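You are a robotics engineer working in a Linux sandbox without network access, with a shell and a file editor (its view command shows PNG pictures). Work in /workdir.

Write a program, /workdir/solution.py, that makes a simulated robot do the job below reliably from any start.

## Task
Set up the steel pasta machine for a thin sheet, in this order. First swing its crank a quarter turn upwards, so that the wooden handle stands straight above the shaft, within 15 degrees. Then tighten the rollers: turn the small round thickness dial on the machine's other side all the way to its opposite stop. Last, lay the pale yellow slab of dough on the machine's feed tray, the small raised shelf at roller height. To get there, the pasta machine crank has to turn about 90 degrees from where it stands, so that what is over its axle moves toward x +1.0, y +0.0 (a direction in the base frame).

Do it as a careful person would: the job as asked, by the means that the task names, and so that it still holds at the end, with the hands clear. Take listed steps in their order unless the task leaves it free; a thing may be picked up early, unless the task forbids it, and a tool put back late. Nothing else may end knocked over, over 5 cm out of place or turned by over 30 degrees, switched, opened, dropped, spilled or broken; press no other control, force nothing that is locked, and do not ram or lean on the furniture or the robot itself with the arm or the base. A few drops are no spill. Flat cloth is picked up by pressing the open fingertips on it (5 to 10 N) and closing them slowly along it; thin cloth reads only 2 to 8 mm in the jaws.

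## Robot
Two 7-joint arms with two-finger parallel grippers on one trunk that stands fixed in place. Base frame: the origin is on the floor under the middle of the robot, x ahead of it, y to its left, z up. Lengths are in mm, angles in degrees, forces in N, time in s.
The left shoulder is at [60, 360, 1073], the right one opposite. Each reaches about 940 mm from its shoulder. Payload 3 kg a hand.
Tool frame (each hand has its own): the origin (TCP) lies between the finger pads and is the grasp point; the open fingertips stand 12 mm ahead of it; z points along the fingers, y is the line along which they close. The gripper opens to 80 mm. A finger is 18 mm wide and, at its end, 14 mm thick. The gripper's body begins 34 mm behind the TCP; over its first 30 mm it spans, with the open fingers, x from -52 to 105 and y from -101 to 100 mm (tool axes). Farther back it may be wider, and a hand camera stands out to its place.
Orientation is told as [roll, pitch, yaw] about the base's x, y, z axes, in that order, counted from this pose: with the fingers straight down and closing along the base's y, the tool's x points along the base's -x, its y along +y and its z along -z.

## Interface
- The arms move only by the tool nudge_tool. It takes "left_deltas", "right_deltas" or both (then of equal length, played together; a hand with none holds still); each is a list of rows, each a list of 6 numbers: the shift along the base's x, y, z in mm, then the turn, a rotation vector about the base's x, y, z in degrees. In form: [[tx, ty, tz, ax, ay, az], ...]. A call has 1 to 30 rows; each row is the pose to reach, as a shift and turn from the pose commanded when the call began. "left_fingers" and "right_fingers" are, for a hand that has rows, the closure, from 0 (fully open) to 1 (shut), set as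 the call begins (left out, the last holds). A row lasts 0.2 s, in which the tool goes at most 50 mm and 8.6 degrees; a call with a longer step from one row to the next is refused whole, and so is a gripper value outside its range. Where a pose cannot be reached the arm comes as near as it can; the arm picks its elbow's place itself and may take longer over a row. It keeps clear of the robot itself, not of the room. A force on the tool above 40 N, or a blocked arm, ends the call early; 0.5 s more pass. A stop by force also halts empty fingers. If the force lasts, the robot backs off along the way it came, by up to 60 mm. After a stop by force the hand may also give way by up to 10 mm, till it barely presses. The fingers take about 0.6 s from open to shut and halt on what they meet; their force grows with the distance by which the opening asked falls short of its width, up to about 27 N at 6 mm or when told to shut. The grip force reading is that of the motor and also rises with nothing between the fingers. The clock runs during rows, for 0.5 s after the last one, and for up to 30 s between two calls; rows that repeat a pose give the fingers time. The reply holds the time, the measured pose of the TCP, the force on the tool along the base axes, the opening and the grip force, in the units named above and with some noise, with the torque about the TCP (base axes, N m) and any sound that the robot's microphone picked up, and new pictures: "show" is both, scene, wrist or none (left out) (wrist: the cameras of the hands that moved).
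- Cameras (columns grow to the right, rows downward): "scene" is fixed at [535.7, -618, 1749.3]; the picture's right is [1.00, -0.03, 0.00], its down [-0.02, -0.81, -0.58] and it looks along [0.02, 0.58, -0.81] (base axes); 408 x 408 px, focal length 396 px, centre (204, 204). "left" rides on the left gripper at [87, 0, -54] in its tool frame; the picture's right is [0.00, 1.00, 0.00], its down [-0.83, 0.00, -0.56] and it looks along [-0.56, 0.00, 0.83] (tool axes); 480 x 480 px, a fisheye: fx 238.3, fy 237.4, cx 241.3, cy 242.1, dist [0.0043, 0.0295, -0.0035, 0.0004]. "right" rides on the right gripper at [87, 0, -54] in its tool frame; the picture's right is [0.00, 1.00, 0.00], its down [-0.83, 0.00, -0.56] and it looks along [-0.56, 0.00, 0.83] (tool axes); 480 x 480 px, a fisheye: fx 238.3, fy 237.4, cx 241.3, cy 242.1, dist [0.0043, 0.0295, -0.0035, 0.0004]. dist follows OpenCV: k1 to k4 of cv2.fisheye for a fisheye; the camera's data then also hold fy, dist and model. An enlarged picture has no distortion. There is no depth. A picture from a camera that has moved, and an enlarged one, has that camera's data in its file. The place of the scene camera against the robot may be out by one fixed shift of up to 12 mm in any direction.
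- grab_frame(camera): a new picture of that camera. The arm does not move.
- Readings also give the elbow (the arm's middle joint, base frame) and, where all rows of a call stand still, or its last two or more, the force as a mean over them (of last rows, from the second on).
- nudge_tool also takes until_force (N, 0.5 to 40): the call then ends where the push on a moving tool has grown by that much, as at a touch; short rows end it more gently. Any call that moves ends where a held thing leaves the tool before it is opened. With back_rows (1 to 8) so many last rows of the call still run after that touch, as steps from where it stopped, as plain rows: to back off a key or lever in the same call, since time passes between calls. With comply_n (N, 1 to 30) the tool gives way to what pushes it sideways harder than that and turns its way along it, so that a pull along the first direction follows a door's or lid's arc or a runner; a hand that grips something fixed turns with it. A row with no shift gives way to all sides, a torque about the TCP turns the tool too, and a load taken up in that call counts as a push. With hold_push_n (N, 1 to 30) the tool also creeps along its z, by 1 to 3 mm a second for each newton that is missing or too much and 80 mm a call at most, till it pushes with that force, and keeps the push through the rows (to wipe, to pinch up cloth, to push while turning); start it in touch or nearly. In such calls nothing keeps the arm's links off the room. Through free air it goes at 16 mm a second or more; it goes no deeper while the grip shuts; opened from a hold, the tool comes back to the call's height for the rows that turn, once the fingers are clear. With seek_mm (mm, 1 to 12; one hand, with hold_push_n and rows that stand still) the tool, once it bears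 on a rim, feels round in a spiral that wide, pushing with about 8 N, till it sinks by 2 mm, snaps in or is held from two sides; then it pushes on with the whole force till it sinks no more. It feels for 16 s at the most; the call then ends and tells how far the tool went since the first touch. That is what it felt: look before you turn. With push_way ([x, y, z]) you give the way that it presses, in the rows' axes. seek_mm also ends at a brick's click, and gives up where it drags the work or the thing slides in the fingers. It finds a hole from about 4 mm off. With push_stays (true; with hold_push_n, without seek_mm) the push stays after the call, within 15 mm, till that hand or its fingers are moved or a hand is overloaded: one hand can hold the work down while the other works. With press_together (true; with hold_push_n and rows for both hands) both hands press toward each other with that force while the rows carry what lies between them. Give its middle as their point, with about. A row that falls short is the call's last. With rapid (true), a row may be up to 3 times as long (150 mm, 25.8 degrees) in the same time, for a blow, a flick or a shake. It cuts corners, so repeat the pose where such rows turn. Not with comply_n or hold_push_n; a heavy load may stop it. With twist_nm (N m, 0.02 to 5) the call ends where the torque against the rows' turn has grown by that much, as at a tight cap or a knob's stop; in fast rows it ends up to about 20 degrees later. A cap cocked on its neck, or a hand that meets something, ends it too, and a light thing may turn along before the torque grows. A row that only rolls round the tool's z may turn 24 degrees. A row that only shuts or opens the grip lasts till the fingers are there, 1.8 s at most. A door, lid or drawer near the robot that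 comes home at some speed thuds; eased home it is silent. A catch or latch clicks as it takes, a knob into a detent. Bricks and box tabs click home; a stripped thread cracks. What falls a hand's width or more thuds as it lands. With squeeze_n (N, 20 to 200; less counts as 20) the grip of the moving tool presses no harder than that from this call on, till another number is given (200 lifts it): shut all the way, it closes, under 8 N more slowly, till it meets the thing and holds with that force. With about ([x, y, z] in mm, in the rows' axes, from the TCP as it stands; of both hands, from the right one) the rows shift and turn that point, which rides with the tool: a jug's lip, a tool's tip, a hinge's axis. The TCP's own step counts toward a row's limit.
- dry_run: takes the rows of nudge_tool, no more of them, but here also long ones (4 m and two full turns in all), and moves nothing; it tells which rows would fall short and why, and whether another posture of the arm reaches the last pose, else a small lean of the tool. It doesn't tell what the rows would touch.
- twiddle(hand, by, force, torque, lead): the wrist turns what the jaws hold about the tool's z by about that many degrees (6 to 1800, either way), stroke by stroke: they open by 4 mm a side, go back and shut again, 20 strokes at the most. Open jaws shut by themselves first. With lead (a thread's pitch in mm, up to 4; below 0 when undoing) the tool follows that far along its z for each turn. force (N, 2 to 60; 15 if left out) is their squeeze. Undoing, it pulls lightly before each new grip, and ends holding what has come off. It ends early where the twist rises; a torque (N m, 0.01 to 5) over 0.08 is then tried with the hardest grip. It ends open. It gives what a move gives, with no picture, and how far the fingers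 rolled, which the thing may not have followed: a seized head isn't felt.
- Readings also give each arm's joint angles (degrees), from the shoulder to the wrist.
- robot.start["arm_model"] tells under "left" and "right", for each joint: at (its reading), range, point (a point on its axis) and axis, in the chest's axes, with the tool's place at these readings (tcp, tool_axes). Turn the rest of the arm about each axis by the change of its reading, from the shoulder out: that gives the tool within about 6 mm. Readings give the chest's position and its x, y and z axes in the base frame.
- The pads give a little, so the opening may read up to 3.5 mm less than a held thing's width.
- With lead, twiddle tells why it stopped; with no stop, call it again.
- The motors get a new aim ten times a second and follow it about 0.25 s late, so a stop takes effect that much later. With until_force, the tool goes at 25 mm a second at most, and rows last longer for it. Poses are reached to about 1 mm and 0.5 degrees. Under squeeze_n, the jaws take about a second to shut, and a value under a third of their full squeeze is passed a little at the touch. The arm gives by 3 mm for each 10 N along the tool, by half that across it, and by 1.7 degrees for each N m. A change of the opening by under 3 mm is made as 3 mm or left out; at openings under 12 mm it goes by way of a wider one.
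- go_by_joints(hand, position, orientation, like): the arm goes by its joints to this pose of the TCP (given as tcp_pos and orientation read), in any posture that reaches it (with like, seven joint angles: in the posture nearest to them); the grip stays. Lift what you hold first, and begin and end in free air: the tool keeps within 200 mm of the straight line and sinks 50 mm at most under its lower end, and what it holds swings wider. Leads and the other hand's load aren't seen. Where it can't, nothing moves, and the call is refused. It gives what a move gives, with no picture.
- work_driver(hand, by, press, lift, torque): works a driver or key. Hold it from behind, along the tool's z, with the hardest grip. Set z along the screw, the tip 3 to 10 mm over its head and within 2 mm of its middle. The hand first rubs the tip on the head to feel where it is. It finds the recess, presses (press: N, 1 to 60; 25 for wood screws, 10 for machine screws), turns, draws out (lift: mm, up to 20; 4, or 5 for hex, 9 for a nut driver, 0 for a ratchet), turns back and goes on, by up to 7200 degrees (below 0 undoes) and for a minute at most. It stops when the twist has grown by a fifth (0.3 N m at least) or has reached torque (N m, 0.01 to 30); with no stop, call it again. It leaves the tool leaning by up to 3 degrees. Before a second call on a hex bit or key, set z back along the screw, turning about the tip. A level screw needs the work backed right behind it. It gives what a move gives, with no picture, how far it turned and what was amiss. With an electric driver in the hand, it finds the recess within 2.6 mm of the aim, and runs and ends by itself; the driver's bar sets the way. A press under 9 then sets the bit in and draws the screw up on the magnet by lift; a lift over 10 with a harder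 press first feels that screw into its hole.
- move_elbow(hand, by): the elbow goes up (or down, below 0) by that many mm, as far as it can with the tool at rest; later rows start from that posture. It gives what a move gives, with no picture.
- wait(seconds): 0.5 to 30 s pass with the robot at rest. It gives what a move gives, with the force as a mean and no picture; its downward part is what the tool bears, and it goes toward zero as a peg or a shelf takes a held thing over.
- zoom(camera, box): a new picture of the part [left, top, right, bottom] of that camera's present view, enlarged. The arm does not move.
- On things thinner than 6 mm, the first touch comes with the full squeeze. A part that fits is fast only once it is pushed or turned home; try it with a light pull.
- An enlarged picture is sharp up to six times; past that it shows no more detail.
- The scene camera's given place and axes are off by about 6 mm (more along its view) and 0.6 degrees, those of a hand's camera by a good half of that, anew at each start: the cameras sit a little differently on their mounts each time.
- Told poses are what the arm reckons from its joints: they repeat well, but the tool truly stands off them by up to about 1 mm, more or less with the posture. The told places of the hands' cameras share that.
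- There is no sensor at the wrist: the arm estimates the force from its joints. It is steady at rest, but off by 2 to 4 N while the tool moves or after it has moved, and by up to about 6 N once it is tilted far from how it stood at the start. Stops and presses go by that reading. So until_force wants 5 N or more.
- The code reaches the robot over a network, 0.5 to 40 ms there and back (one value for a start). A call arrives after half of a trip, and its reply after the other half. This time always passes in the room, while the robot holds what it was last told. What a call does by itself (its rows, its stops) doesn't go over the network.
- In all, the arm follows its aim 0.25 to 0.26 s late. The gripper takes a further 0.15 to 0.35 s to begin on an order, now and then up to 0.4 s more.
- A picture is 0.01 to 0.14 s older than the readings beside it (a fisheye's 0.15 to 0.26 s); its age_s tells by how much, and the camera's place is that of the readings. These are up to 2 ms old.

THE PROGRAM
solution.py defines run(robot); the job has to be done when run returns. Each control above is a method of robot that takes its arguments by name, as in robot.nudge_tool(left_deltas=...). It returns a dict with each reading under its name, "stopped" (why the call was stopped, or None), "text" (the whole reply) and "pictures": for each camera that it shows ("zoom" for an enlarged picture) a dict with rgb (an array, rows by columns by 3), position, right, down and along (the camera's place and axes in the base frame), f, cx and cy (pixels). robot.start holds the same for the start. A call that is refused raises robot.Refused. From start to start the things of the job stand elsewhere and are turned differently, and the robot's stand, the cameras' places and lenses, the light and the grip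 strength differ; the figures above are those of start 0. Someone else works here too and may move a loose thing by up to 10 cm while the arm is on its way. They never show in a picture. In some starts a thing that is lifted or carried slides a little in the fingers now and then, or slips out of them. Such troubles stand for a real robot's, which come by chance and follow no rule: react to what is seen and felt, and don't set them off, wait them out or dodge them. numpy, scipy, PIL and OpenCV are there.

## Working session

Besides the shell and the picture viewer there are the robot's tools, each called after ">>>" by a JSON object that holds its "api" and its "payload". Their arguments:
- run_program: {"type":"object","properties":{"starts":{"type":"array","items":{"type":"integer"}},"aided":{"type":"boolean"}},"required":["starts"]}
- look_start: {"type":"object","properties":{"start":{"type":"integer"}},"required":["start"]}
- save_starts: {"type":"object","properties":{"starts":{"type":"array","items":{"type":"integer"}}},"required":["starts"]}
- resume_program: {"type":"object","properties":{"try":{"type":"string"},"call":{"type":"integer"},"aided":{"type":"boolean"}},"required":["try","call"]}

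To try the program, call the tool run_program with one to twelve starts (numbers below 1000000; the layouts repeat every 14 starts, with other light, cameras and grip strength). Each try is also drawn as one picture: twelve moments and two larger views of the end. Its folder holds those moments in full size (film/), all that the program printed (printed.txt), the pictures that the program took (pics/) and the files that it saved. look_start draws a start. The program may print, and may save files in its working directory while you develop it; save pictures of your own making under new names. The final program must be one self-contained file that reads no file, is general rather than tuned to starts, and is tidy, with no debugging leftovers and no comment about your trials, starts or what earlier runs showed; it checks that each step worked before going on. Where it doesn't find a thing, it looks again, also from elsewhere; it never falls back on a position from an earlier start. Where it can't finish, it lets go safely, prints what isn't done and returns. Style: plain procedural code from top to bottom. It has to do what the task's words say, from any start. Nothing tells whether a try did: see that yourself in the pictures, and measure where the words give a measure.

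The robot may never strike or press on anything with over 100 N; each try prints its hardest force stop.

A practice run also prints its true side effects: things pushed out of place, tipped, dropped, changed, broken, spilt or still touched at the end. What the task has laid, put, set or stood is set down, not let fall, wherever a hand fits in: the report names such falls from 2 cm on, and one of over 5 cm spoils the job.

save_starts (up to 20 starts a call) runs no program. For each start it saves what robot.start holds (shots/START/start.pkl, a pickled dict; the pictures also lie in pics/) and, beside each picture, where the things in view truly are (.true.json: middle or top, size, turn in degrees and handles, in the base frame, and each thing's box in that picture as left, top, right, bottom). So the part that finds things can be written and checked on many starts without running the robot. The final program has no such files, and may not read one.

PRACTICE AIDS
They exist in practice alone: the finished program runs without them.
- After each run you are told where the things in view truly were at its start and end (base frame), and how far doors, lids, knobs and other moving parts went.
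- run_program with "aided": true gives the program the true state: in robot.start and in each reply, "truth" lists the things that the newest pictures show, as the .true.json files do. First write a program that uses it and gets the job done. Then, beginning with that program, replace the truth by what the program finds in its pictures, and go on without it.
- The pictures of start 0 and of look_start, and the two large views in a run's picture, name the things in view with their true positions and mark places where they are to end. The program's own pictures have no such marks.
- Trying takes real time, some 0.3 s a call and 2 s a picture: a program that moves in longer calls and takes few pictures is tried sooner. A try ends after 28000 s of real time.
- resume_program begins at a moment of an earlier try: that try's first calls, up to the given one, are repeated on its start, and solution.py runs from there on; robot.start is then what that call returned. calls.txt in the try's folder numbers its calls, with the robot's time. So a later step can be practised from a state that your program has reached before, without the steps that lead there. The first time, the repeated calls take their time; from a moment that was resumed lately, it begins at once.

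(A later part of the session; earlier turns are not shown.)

View /workdir/v/a.png

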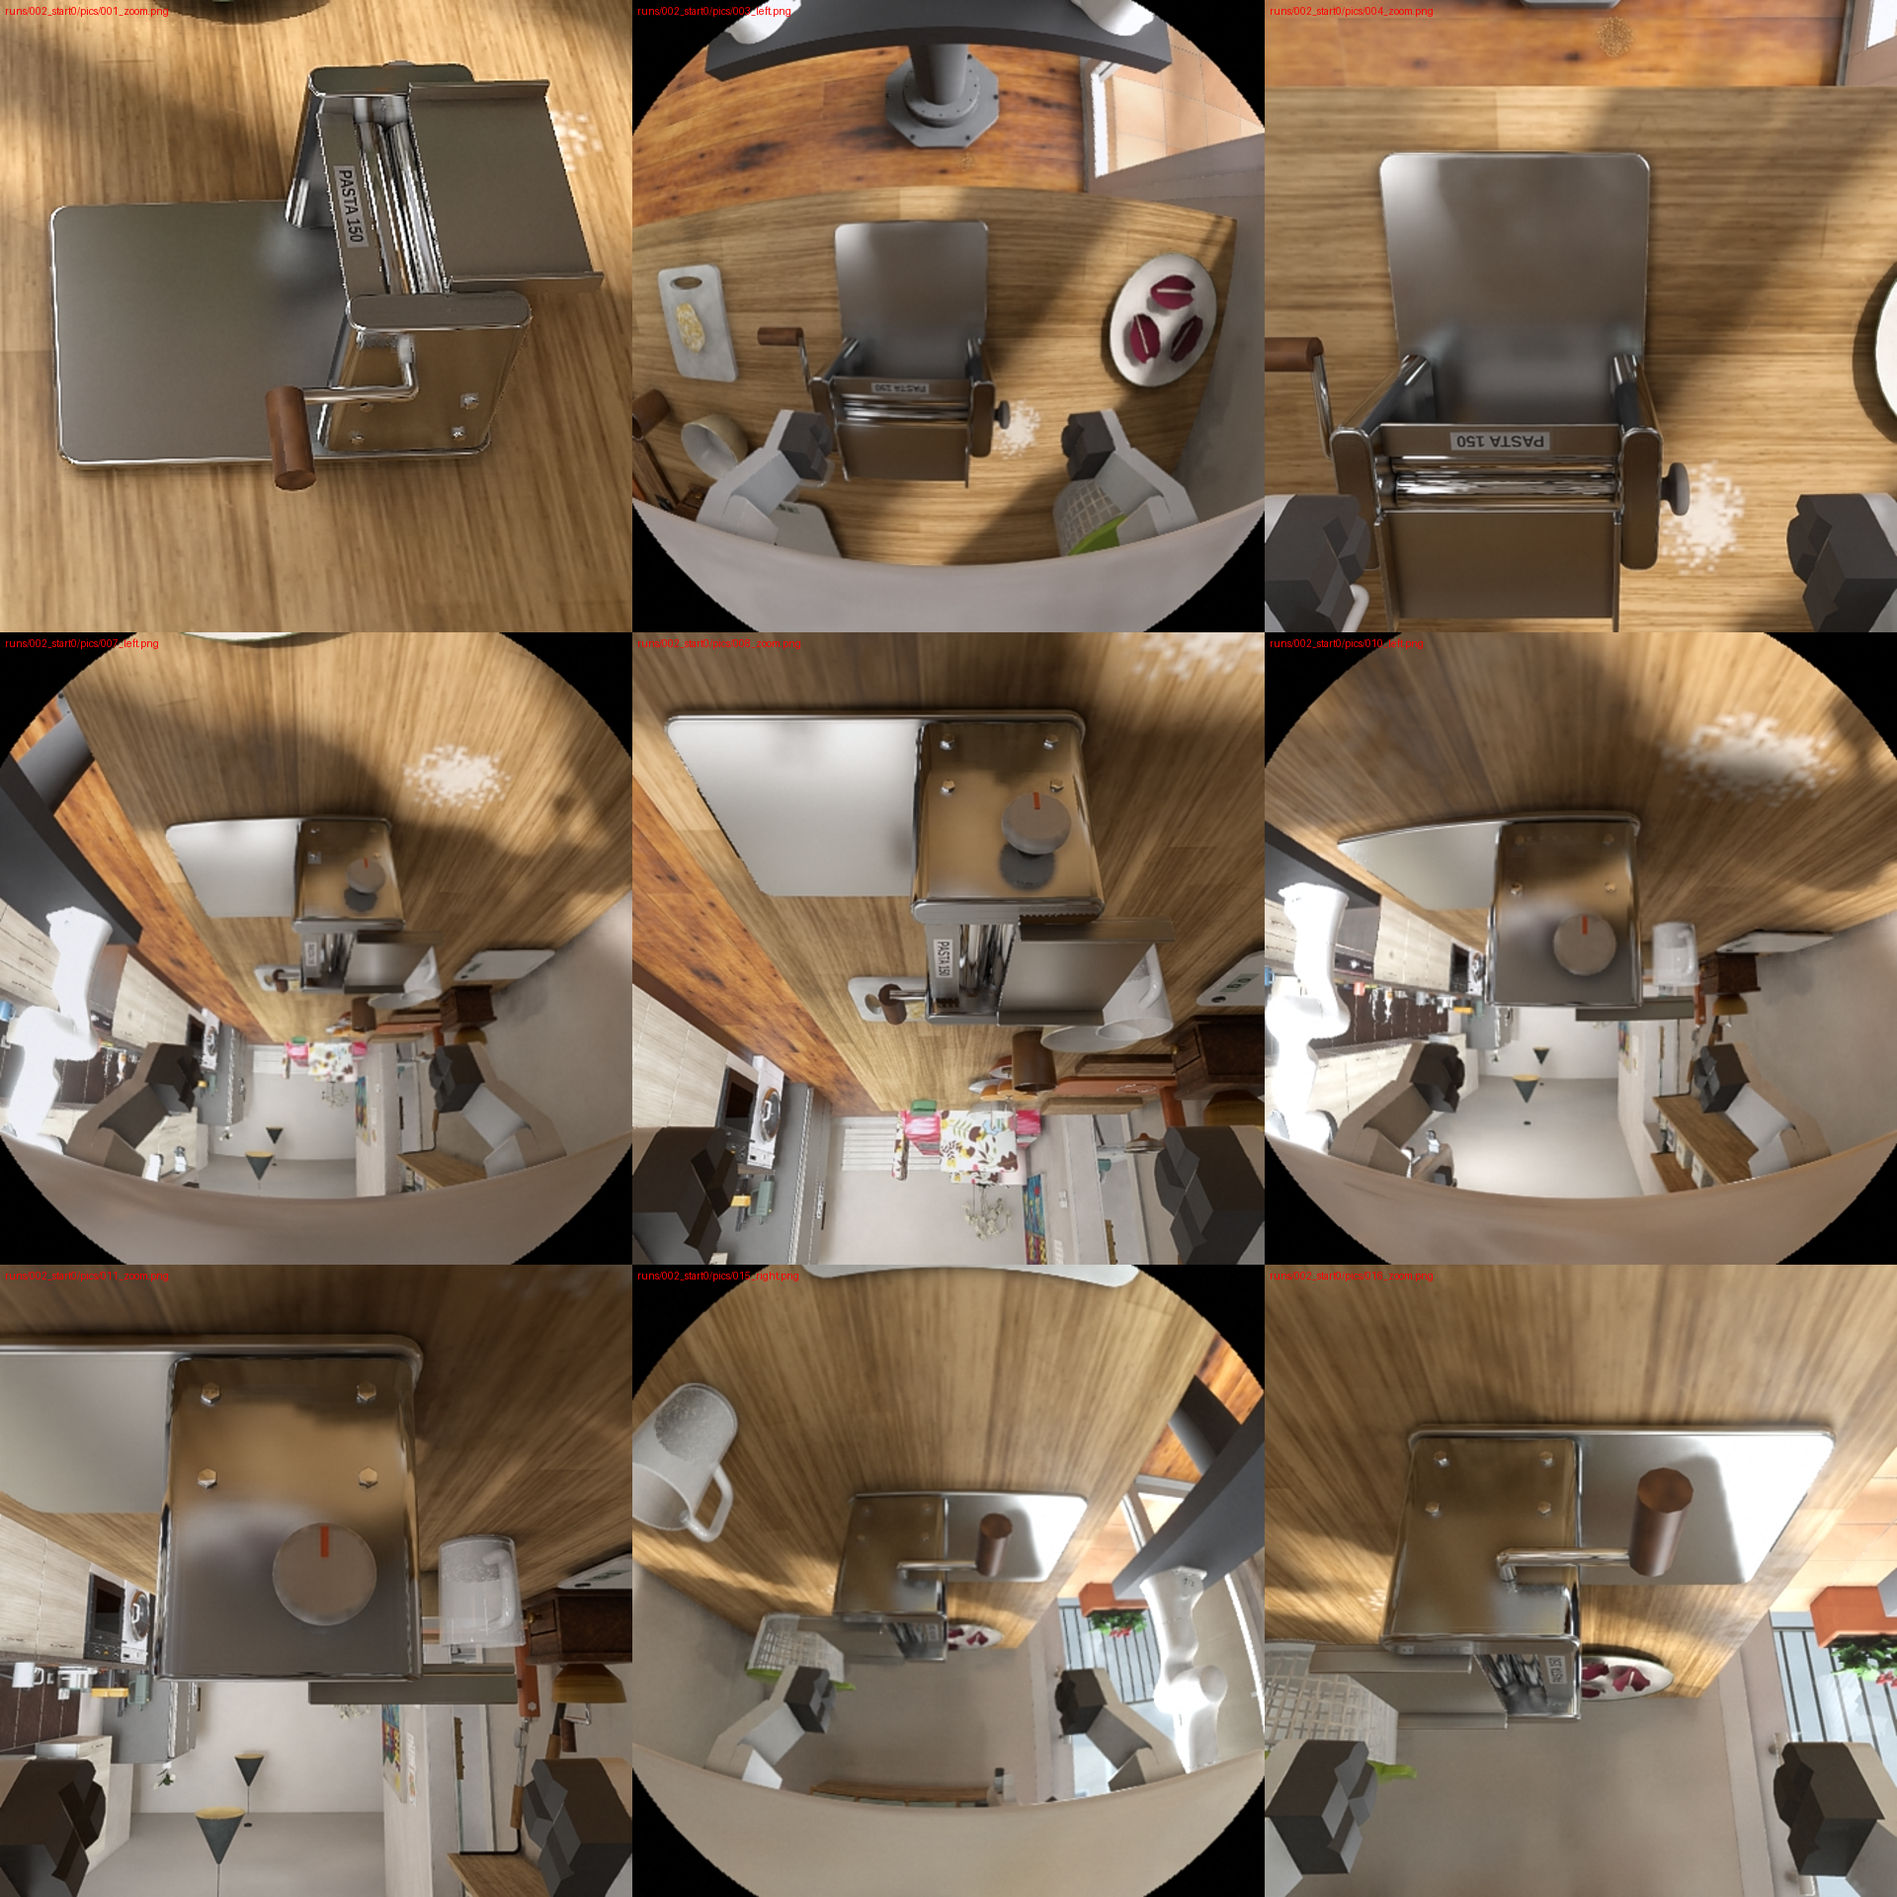

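View /workdir/v/b.png

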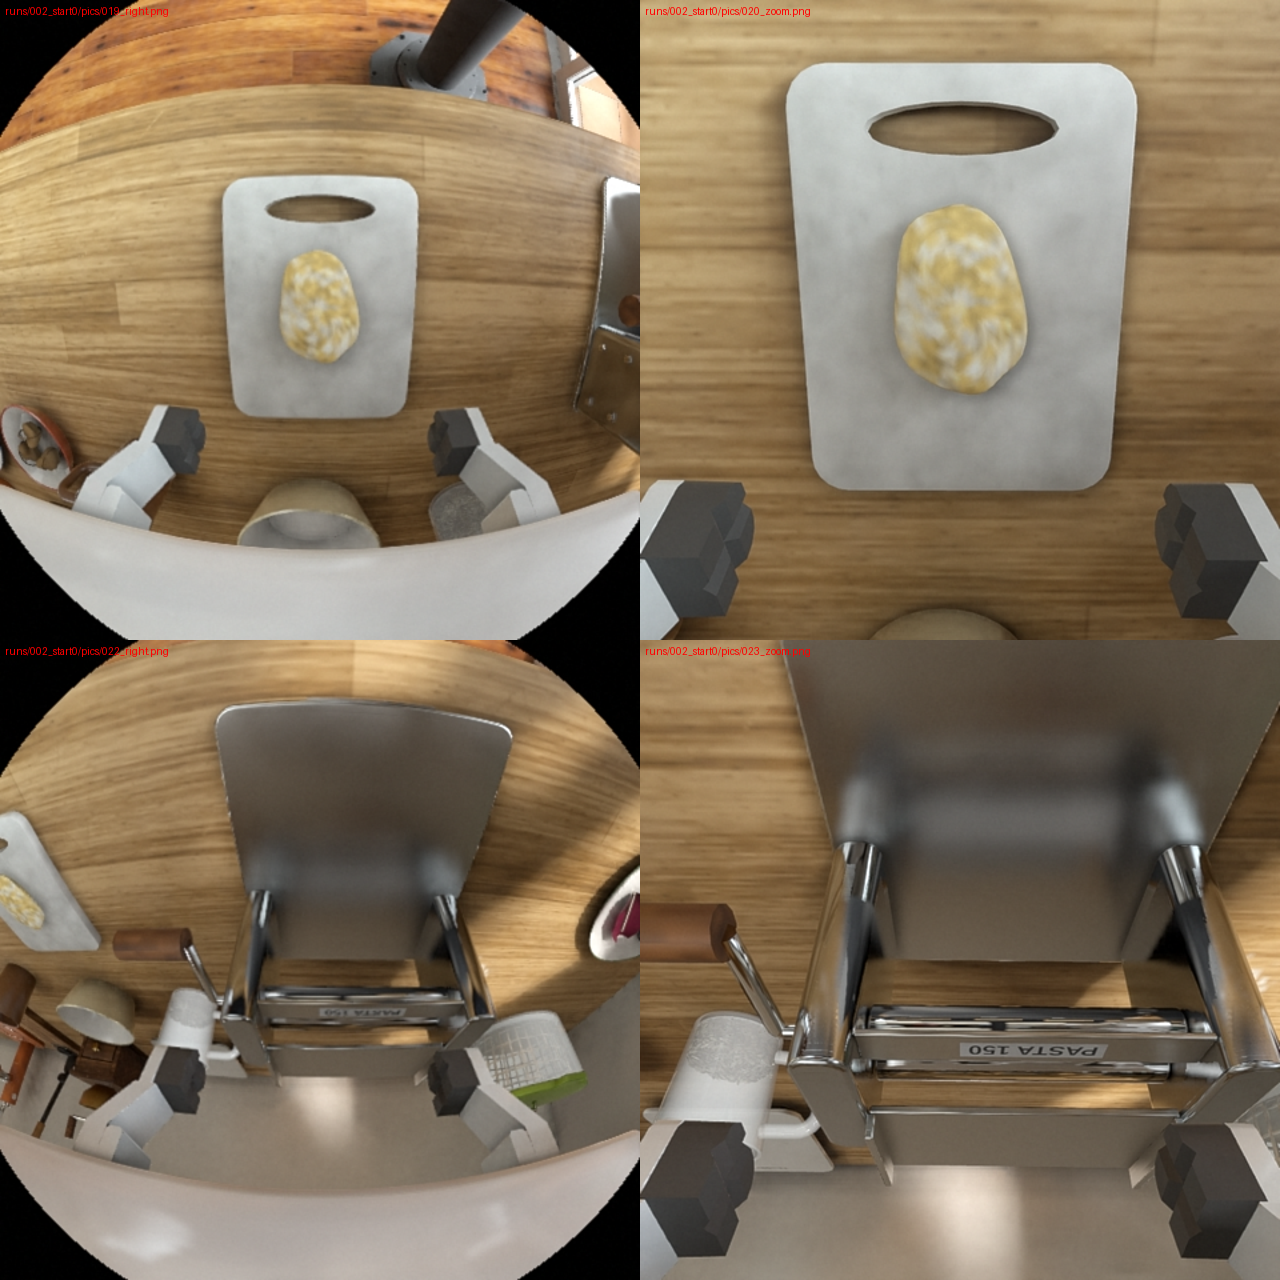

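```bash
cd /workdir; cat > dev.py <<'E'
import numpy as np, cv2, json, pickle, glob
from PIL import Image
def loadpic(path):
    d=json.load(open(path[:-4]+'.json')); d['rgb']=np.array(Image.open(path).convert('RGB')); return d
def project(c,P):
    Q=(np.asarray(P,float)-np.asarray(c['position']))@np.array([c['right'],c['down'],c['along']]).T
    x,y,z=Q[...,0],Q[...,1],Q[...,2]
    if c.get('model')=='fisheye':
        r=np.hypot(x,y)+1e-9; t=np.arctan2(r,z); k=c['dist']; t2=t*t
        s=t*(1+t2*(k[0]+t2*(k[1]+t2*(k[2]+t2*k[3]))))/r
    else: s=1/np.maximum(z,1e-3)
    return np.stack([c['cx']+c['f']*x*s,c['cy']+c.get('fy',c['f'])*y*s],-1)
def ortho(c,o,ex,ey,xr,yr,s=4,grid=10):
    xs=np.arange(xr[0],xr[1],1/s); ys=np.arange(yr[0],yr[1],1/s)
    P=np.asarray(o,float)+xs[None,:,None]*np.array(ex)+ys[:,None,None]*np.array(ey)
    uv=project(c,P).astype(np.float32)
    im=cv2.remap(c['rgb'],uv[...,0]-0.5,uv[...,1]-0.5,cv2.INTER_CUBIC)
    if grid:
        ov=im.copy()
        for x in range(int(np.ceil(xr[0]/grid))*grid,int(xr[1]),grid):
            X=int((x-xr[0])*s); cv2.line(ov,(X,0),(X,im.shape[0]),(0,255,255),1)
            if x%(2*grid)==0: cv2.putText(im,str(x),(X+1,12),0,.4,(255,0,0),1)
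        for y in range(int(np.ceil(yr[0]/grid))*grid,int(yr[1]),grid):
            Y=int((y-yr[0])*s); cv2.line(ov,(0,Y),(im.shape[1],Y),(0,255,255),1)
            cv2.putText(im,str(y),(0,Y-1),0,.4,(255,0,0),1)
        im=cv2.addWeighted(im,.75,ov,.25,0)
    return im
def save(n,ims,cols=None):
    if not isinstance(ims,list): ims=[ims]
    cols=cols or len(ims); H=max(i.shape[0] for i in ims); W=max(i.shape[1] for i in ims)
    out=np.zeros((H*((len(ims)+cols-1)//cols),W*cols,3),np.uint8)
    for k,i in enumerate(ims): out[H*(k//cols):H*(k//cols)+i.shape[0],W*(k%cols):W*(k%cols)+i.shape[1]]=i
    Image.fromarray(out).save(n)
E
cat > /tmp/a.py <<'E'
from dev import *
P='runs/002_start0/pics/'
L=lambda n:loadpic(P+n+'.png')
O=np.array([750,-20,880])
ims=[ortho(L('004_zoom'),O+[0,0,6],[0,1,0],[1,0,0],(-120,120),(-220,0),s=3.5),
ortho(L('004_zoom'),O+[0,0,132],[0,1,0],[1,0,0],(-120,120),(-90,110),s=3.5),
ortho(L('003_left'),O+[0,0,100],[0,1,0],[1,0,0],(-190,130),(-110,110),s=2.7),
ortho(L('011_zoom'),O+[0,97,0],[1,0,0],[0,0,-1],(-80,110),(-160,10),s=4.5),
ortho(L('011_zoom'),O+[0,118,0],[1,0,0],[0,0,-1],(-80,110),(-160,10),s=4.5),
ortho(L('016_zoom'),O+[0,-97,0],[1,0,0],[0,0,-1],(-110,80),(-160,10),s=4.5)]
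save('v/a.png',ims,2)
E
PYTHONPATH=. python3 /tmp/a.py
```

```text
Traceback (most recent call last):
  File "/tmp/a.py", line 1, in <module>
    from dev import *
  File "/workdir/dev.py", line 1, in <module>
    import numpy as np, cv2, json, pickle, glob
ModuleNotFoundError: No module named 'cv2'
```

View /workdir/v/a.png

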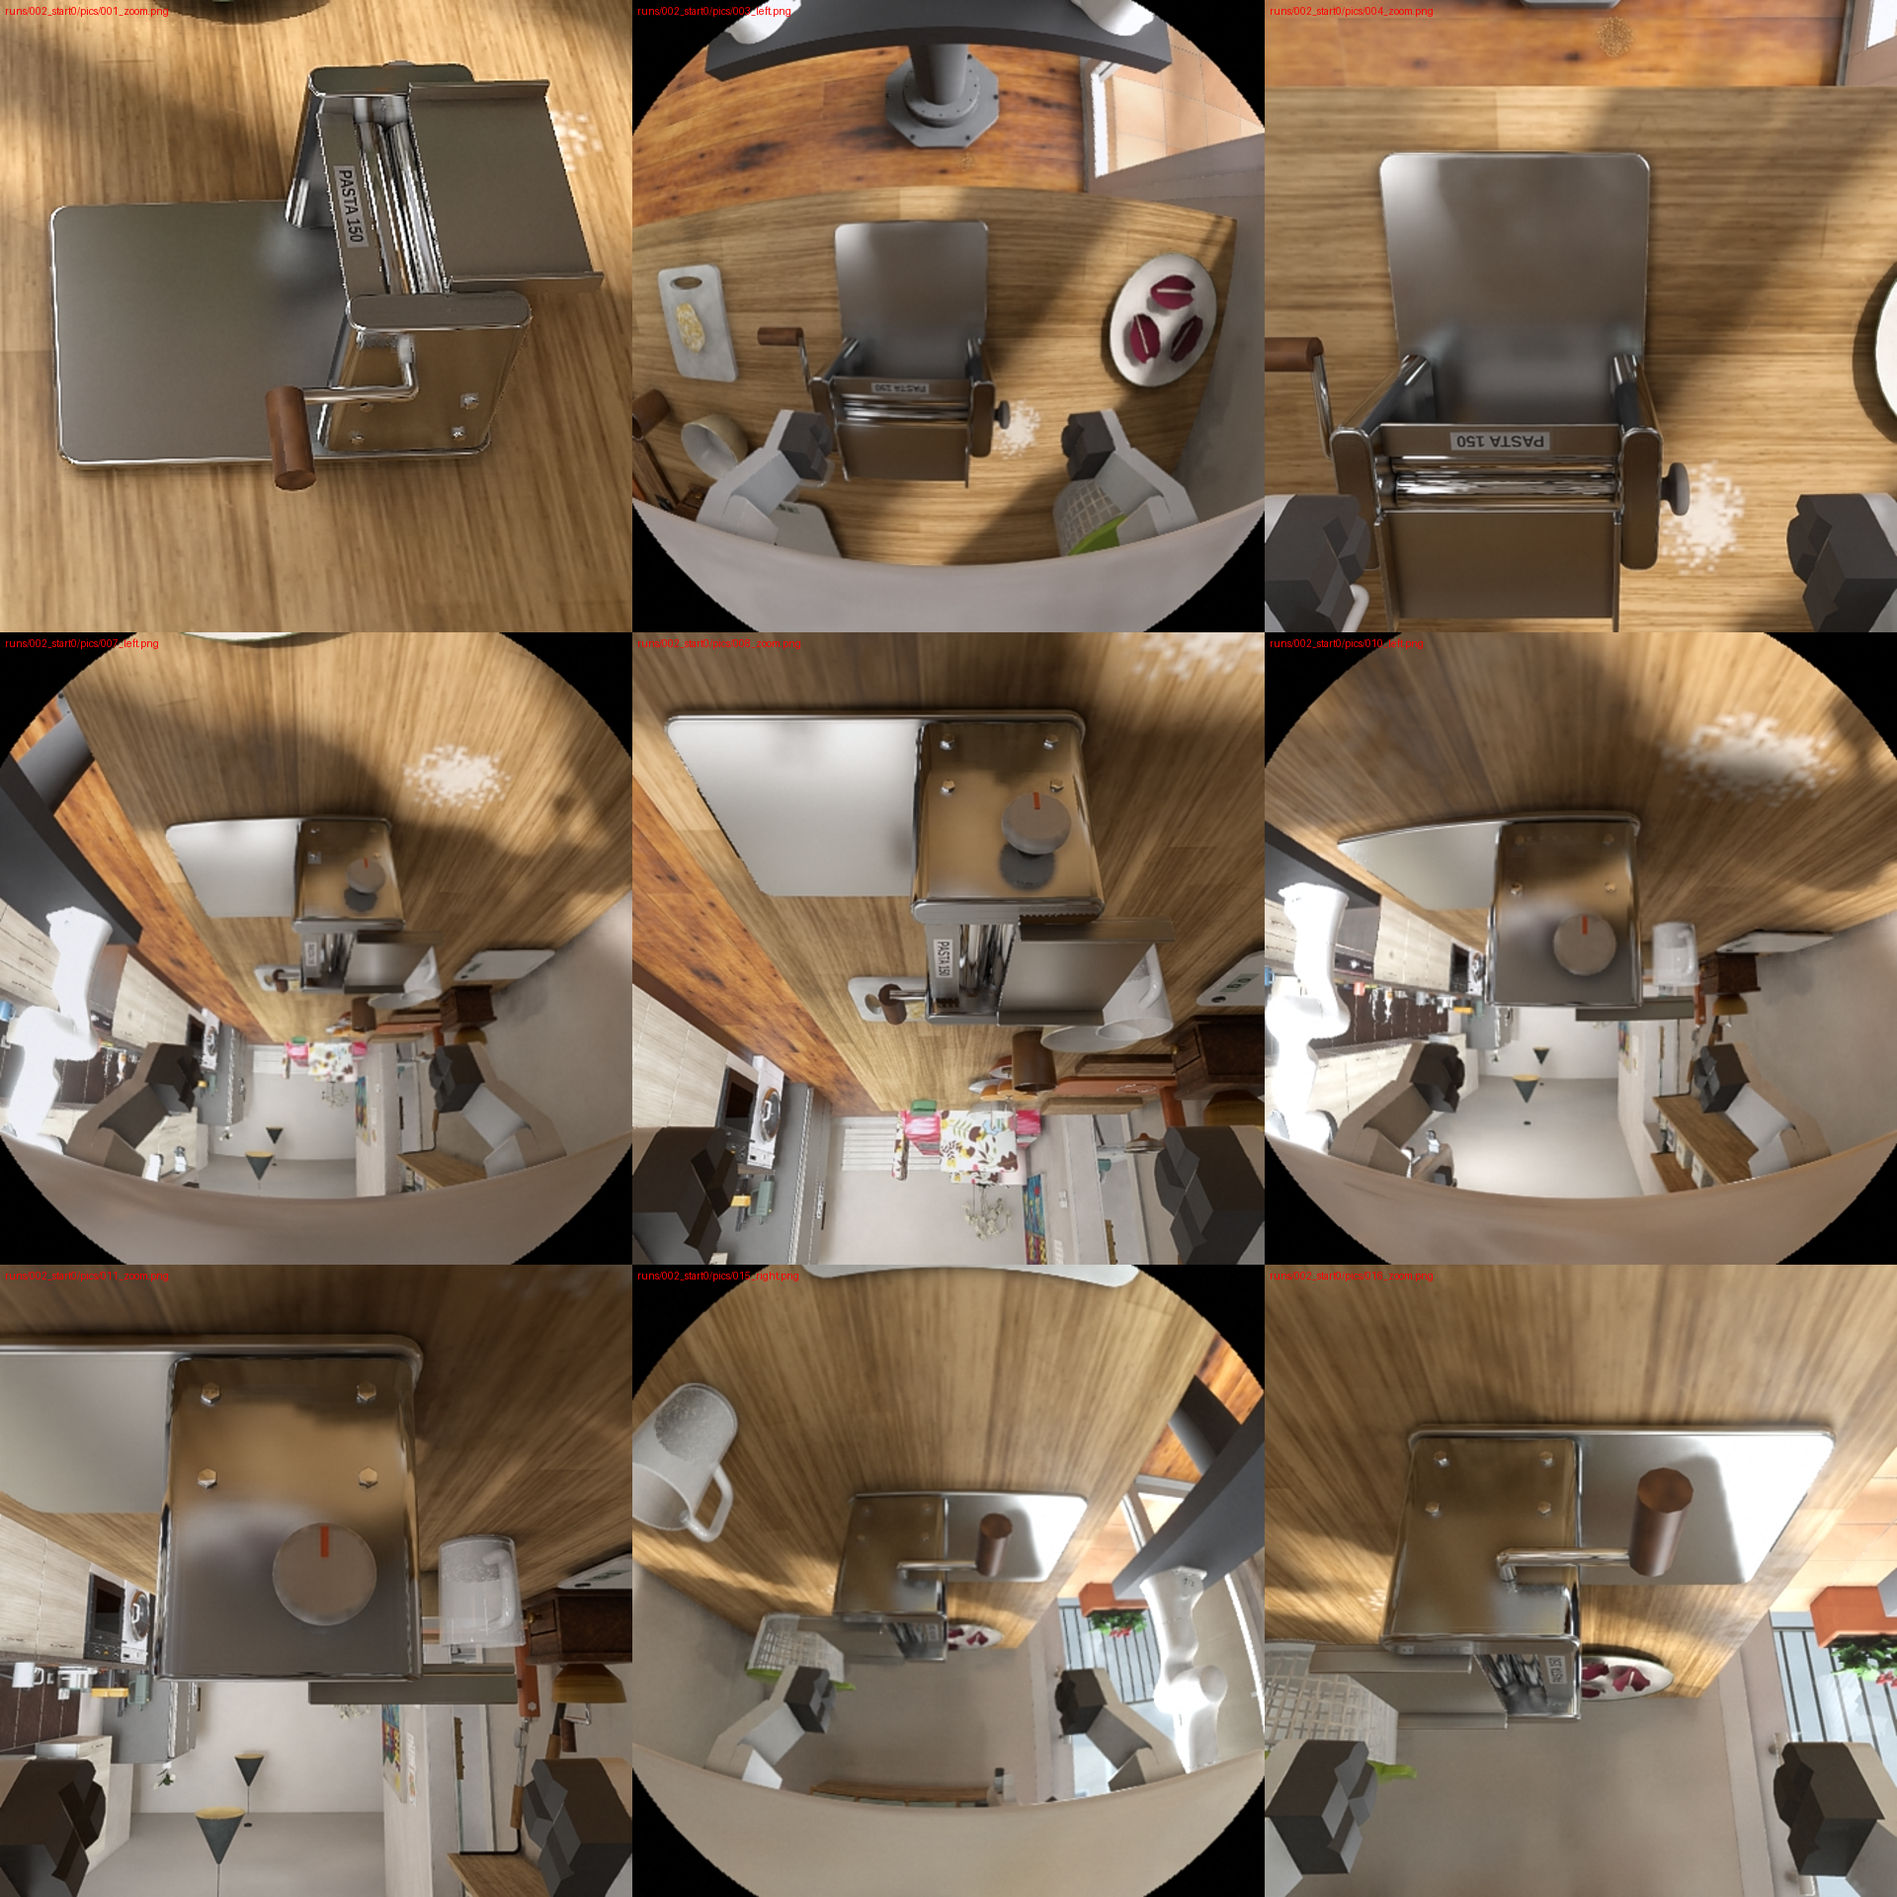

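```bash
cd /workdir; echo $PYTHONPATH; python3 - < /tmp/a.py && echo ok
```

```text
ok
```

View /workdir/v/a.png

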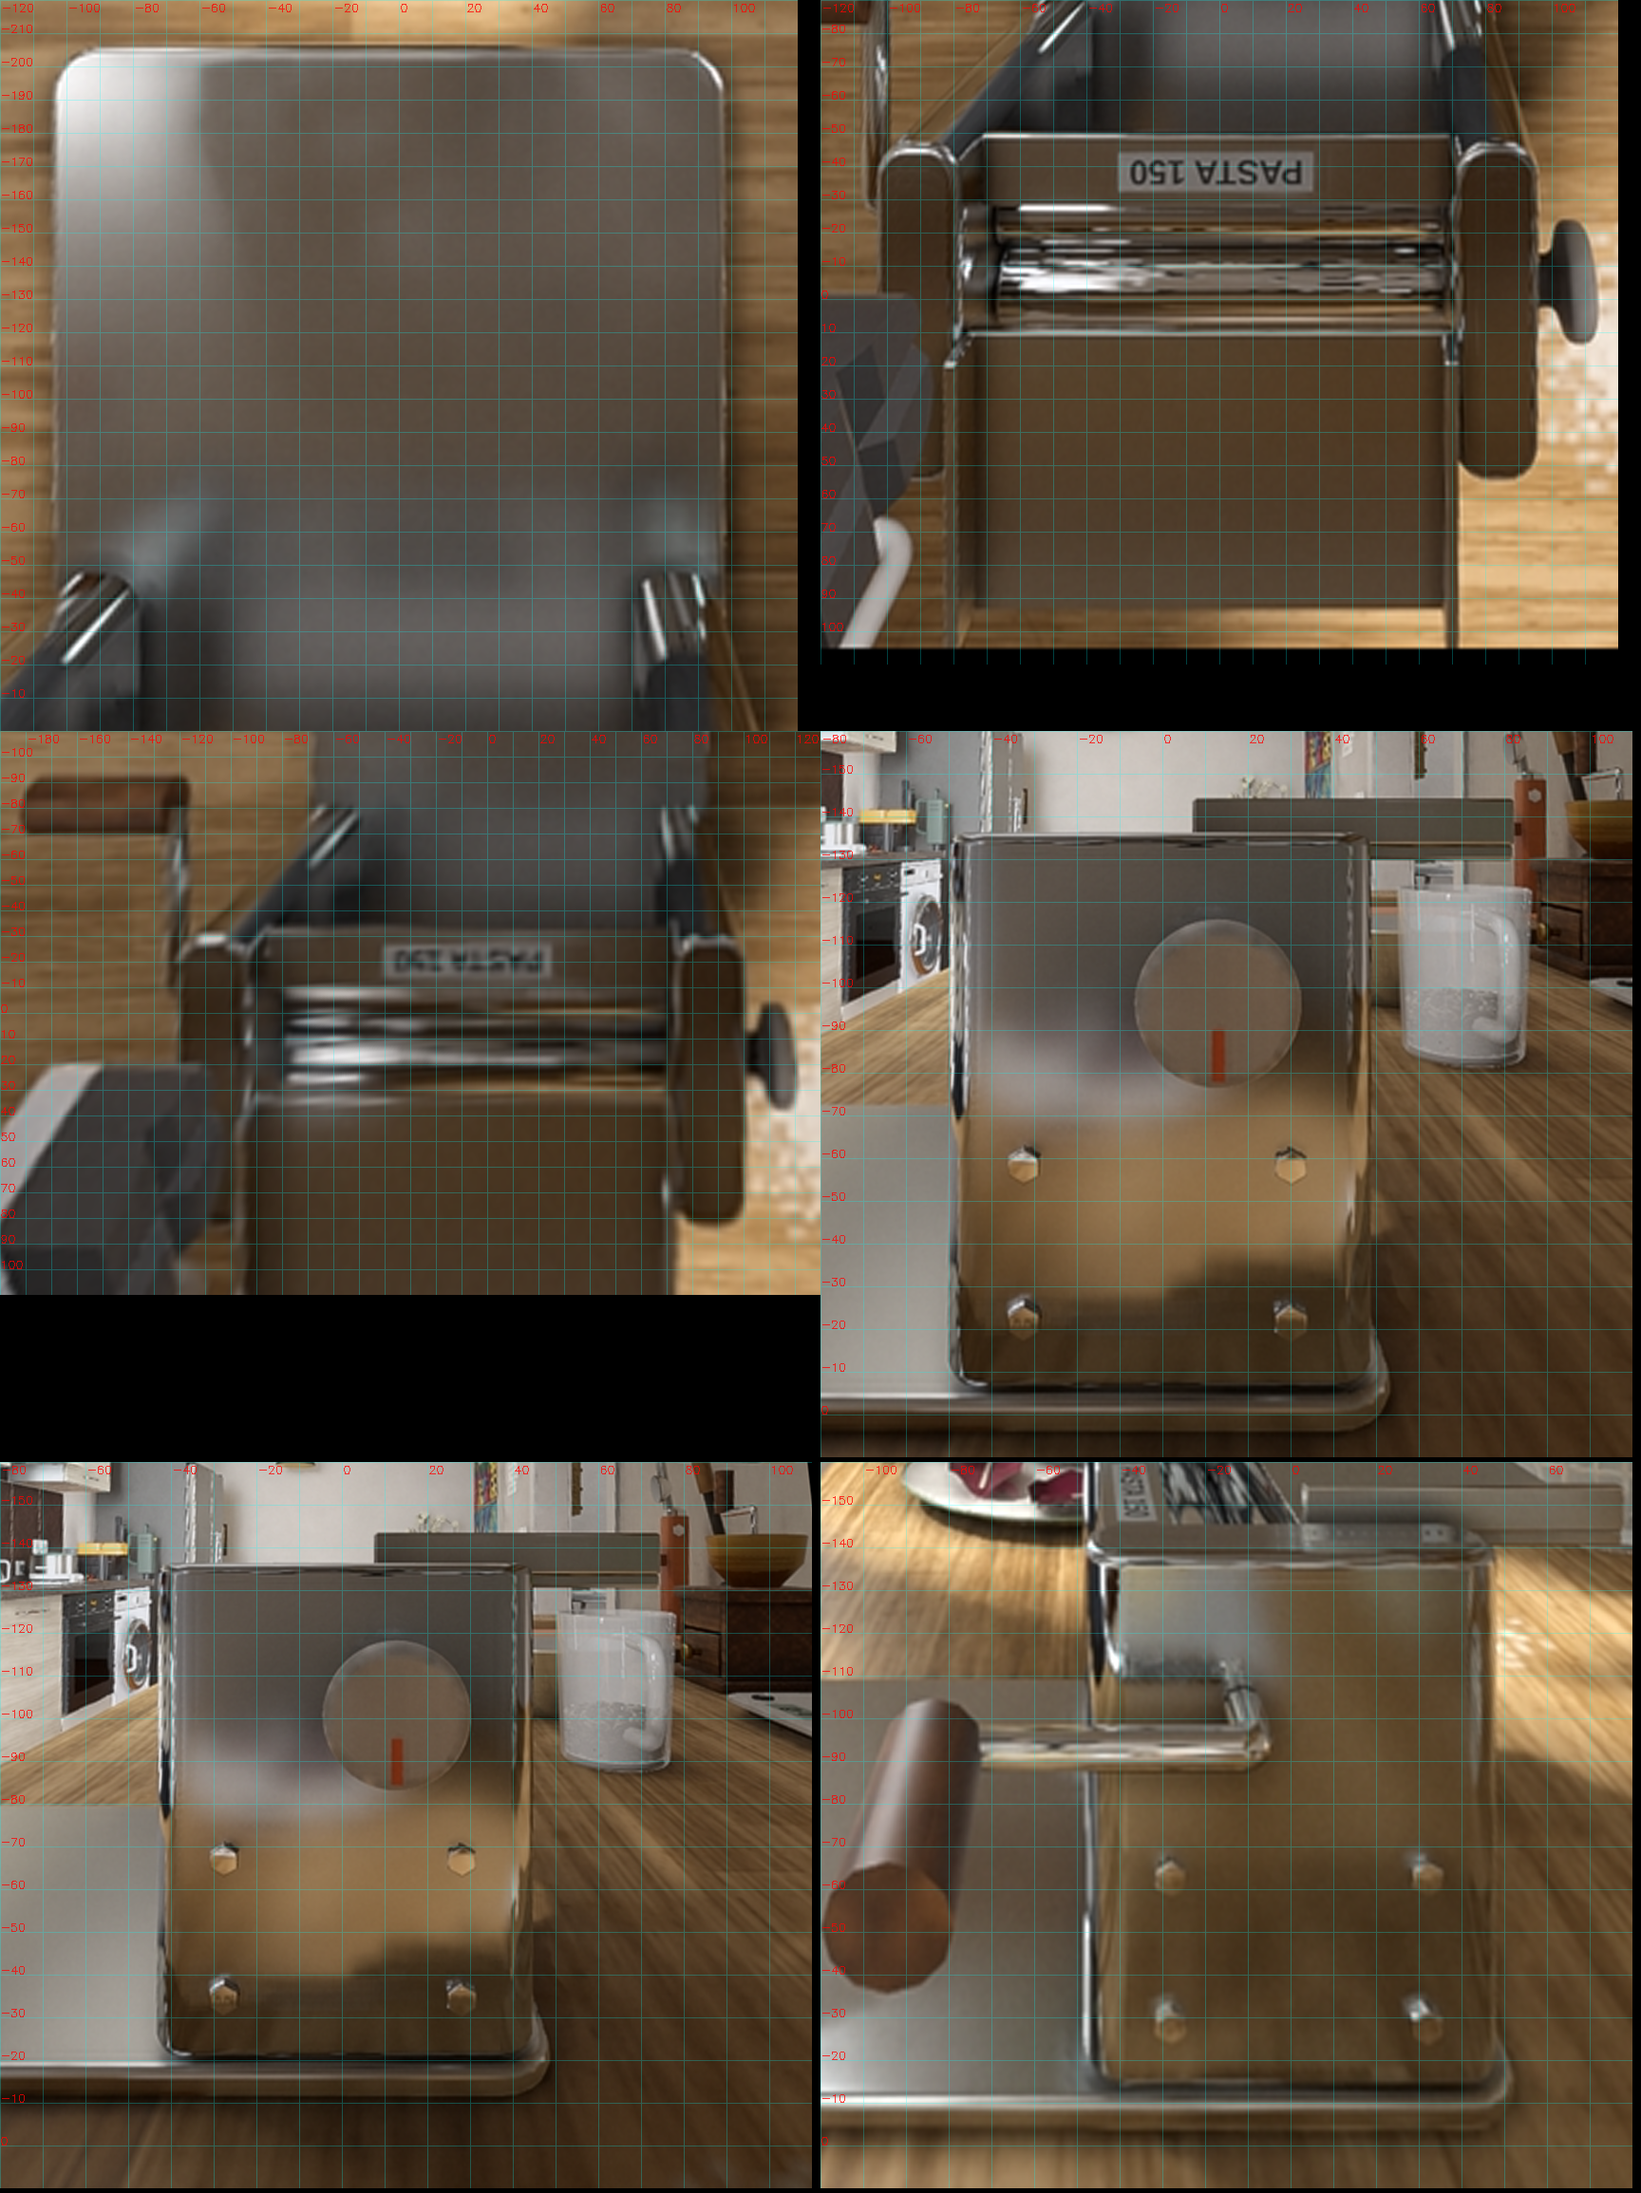

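```bash
cd /workdir; cat > /tmp/a.py <<'E'
from dev import *
L=lambda s,c:loadpic(f'shots/{s}/pics/000_{c}.png')
ims=[ortho(L(4,'left'),[0,0,880],[0,-1,0],[-1,0,0],(-650,350),(-1250,-400),s=.8,grid=50),
ortho(L(1,'left'),[0,0,880],[0,-1,0],[-1,0,0],(-900,100),(-1250,-400),s=.8,grid=50),
ortho(L(4,'scene'),[0,440,0],[1,0,0],[0,0,-1],(200,1200),(-1500,-700),s=.8,grid=50),
ortho(L(18,'scene'),[0,440,0],[1,0,0],[0,0,-1],(200,1200),(-1500,-700),s=.8,grid=50)]
save('v/a.png',ims,2)
E
python3 /tmp/a.py
```

```text
(no output)
```

View /workdir/v/a.png

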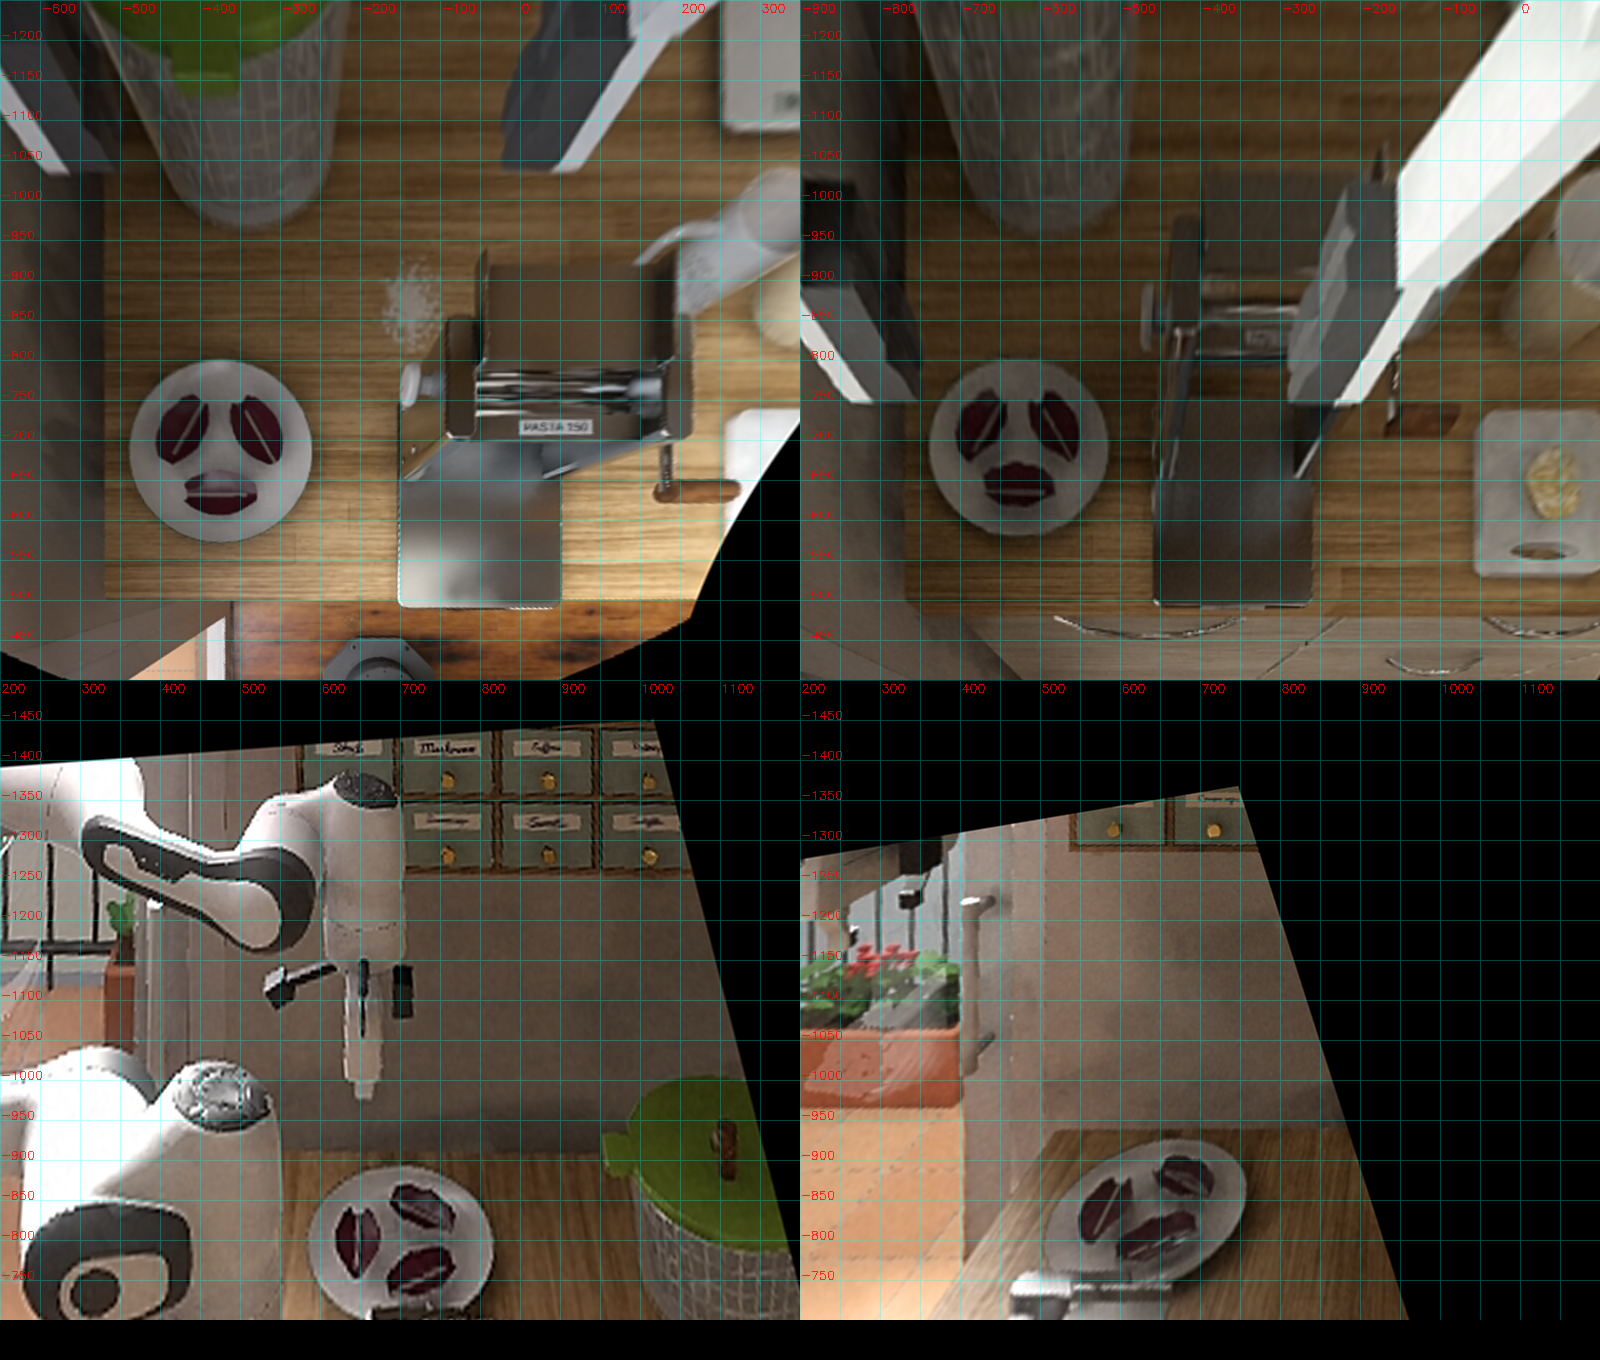

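```bash
cd /workdir; cat > solution.py <<'E'
import numpy as np, pickle
from scipy.spatial.transform import Rotation as Rot
R0=np.diag([-1.,1,-1])
def ori2R(o): return Rot.from_euler('xyz',o,degrees=True).as_matrix()@R0
def Rz(a): return Rot.from_euler('z',a,degrees=True).as_matrix()
def Ry(a): return Rot.from_euler('y',a,degrees=True).as_matrix()
def Rx(a): return Rot.from_euler('x',a,degrees=True).as_matrix()
def run(robot):
    S={'r':robot.start}; log=[]
    O=np.array([750.,-20,880])
    def pose(h): return np.array(S['r'][h+'_tcp_pos']),ori2R(S['r'][h+'_orientation'])
    def show(h,tag):
        r=S['r']; log.append((tag,{k:v for k,v in r.items() if k!='pictures'}))
        tr={t['name'][-5:]:(t.get('now'),t.get('centre')) for t in r.get('truth',[]) if 'pasta' in t['name'] and 'tray' not in t['name']}
        print(tag,r['t'],np.round(np.array(r[h+'_tcp_pos'])-O,1),r[h+'_orientation'],'F',r[h+'_ft_force'],'T',r[h+'_wrist_torque'],'w',r[h+'_gripper_width'],r[h+'_grip_force'],r['stopped'],tr,[l for l in r['text'].split('\n') if 'reach' in l or 'sound' in l or 'heard' in l])
    def path(h,poses,base=None,tag='',**kw):
        p0,Ra=base or pose(h)
        rows=[list(np.r_[p-p0,Rot.from_matrix(R@Ra.T).as_rotvec(degrees=True)]) for p,R in poses]
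        if 'f' in kw: kw[h+'_fingers']=kw.pop('f')
        S['r']=robot.nudge_tool(**{h+'_deltas':rows},**kw); show(h,tag)
    def goto(h,p,R,step=30,**kw):
        p0,Ra=pose(h); rv=Rot.from_matrix(R@Ra.T).as_rotvec(degrees=True); d=np.array(p)-p0
        n=int(max(np.linalg.norm(d)/step,np.linalg.norm(rv)/6,1))+1
        path(h,[(p0+d*(i+1)/n,Rot.from_rotvec(rv*(i+1)/n,degrees=True).as_matrix()@Ra) for i in range(n)],**kw)
    def grip(h,f,**kw):
        path(h,[pose(h)]*4,f=f,tag='grip',**kw)
    # crank
    h='right'
    R=Ry(-40)@R0@Rz(90)
    if R[1,0]>0: R=R@Rz(180)
    hp=lambda a:O+np.array([-13-70*np.cos(np.radians(a)),-150,100+70*np.sin(np.radians(a))])
    goto(h,hp(0)-100*R[:,2],R,tag='pre',f=.4,show='wrist')
    goto(h,hp(0)+2*R[:,2],R,step=12,tag='at',show='wrist')
    grip(h,1,squeeze_n=20,show='wrist')
    for a0 in range(0,90,30):
        path(h,[(hp(a),R) for a in range(a0+5,a0+31,5)],base=(hp(a0),R),tag='arc',show='wrist')
    grip(h,.4,show='wrist')
    goto(h,hp(90)-100*R[:,2],R,tag='out',show='wrist')
    goto(h,[550,-350,1200],R0,tag='away')
    # dial
    h='left'
    D=O+[13,110,100]
    Rd=lambda phi:Ry(phi)@Rx(-40)@Rz(-90)@R0
    goto(h,D-90*Rd(-30)[:,2],Rd(-30),tag='pre',f=.35,show='wrist')
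    goto(h,D,Rd(-30),step=12,tag='at',show='wrist')
    for k in range(4):
        grip(h,1,squeeze_n=200,show='wrist')
        for a0 in (-30,0):
            path(h,[(D,Rd(a)) for a in range(a0+3,a0+31,3)],base=(D,Rd(a0)),tag='turn',show='wrist',twist_nm=.6)
            if S['r']['stopped']: break
        stop=S['r']['stopped']
        grip(h,.35)
        if stop: break
        path(h,[(D,Rd(a)) for a in range(24,-31,-6)],tag='back',show='wrist')
    p,R=pose(h)
    goto(h,p-90*R[:,2],R,tag='out',show='wrist')
    goto(h,[550,250,1200],R0,tag='away')
    h='right'
    G=np.array([685,-400,904.]);R=Ry(-25)@R0
    goto(h,G+[0,0,100],R,tag='pre',f=0,show='wrist')
    goto(h,G+[0,0,10],R,tag='down')
    goto(h,G+[0,0,-8],R,step=2,until_force=6,tag='touch')
    goto(h,pose(h)[0]+[0,0,2],R,tag='up')
    for w in (66,62,59,56,53):
        grip(h,1-w/80,squeeze_n=20,show='wrist')
    p=pose(h)[0]
    goto(h,p+[0,0,170],R,tag='lift',show='wrist')
    goto(h,O+[48,0,190],R,tag='carry',show='wrist')
    goto(h,O+[48,0,132+p[2]-891+8],R,tag='low')
    goto(h,O+[48,0,132+p[2]-891-6],R,step=2,until_force=5,tag='touch',show='wrist')
    grip(h,0)
    goto(h,O+[0,0,250],R,tag='up',show='both')
    pickle.dump(log,open('log.pkl','wb'))
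E
```

```text
(no output)
```

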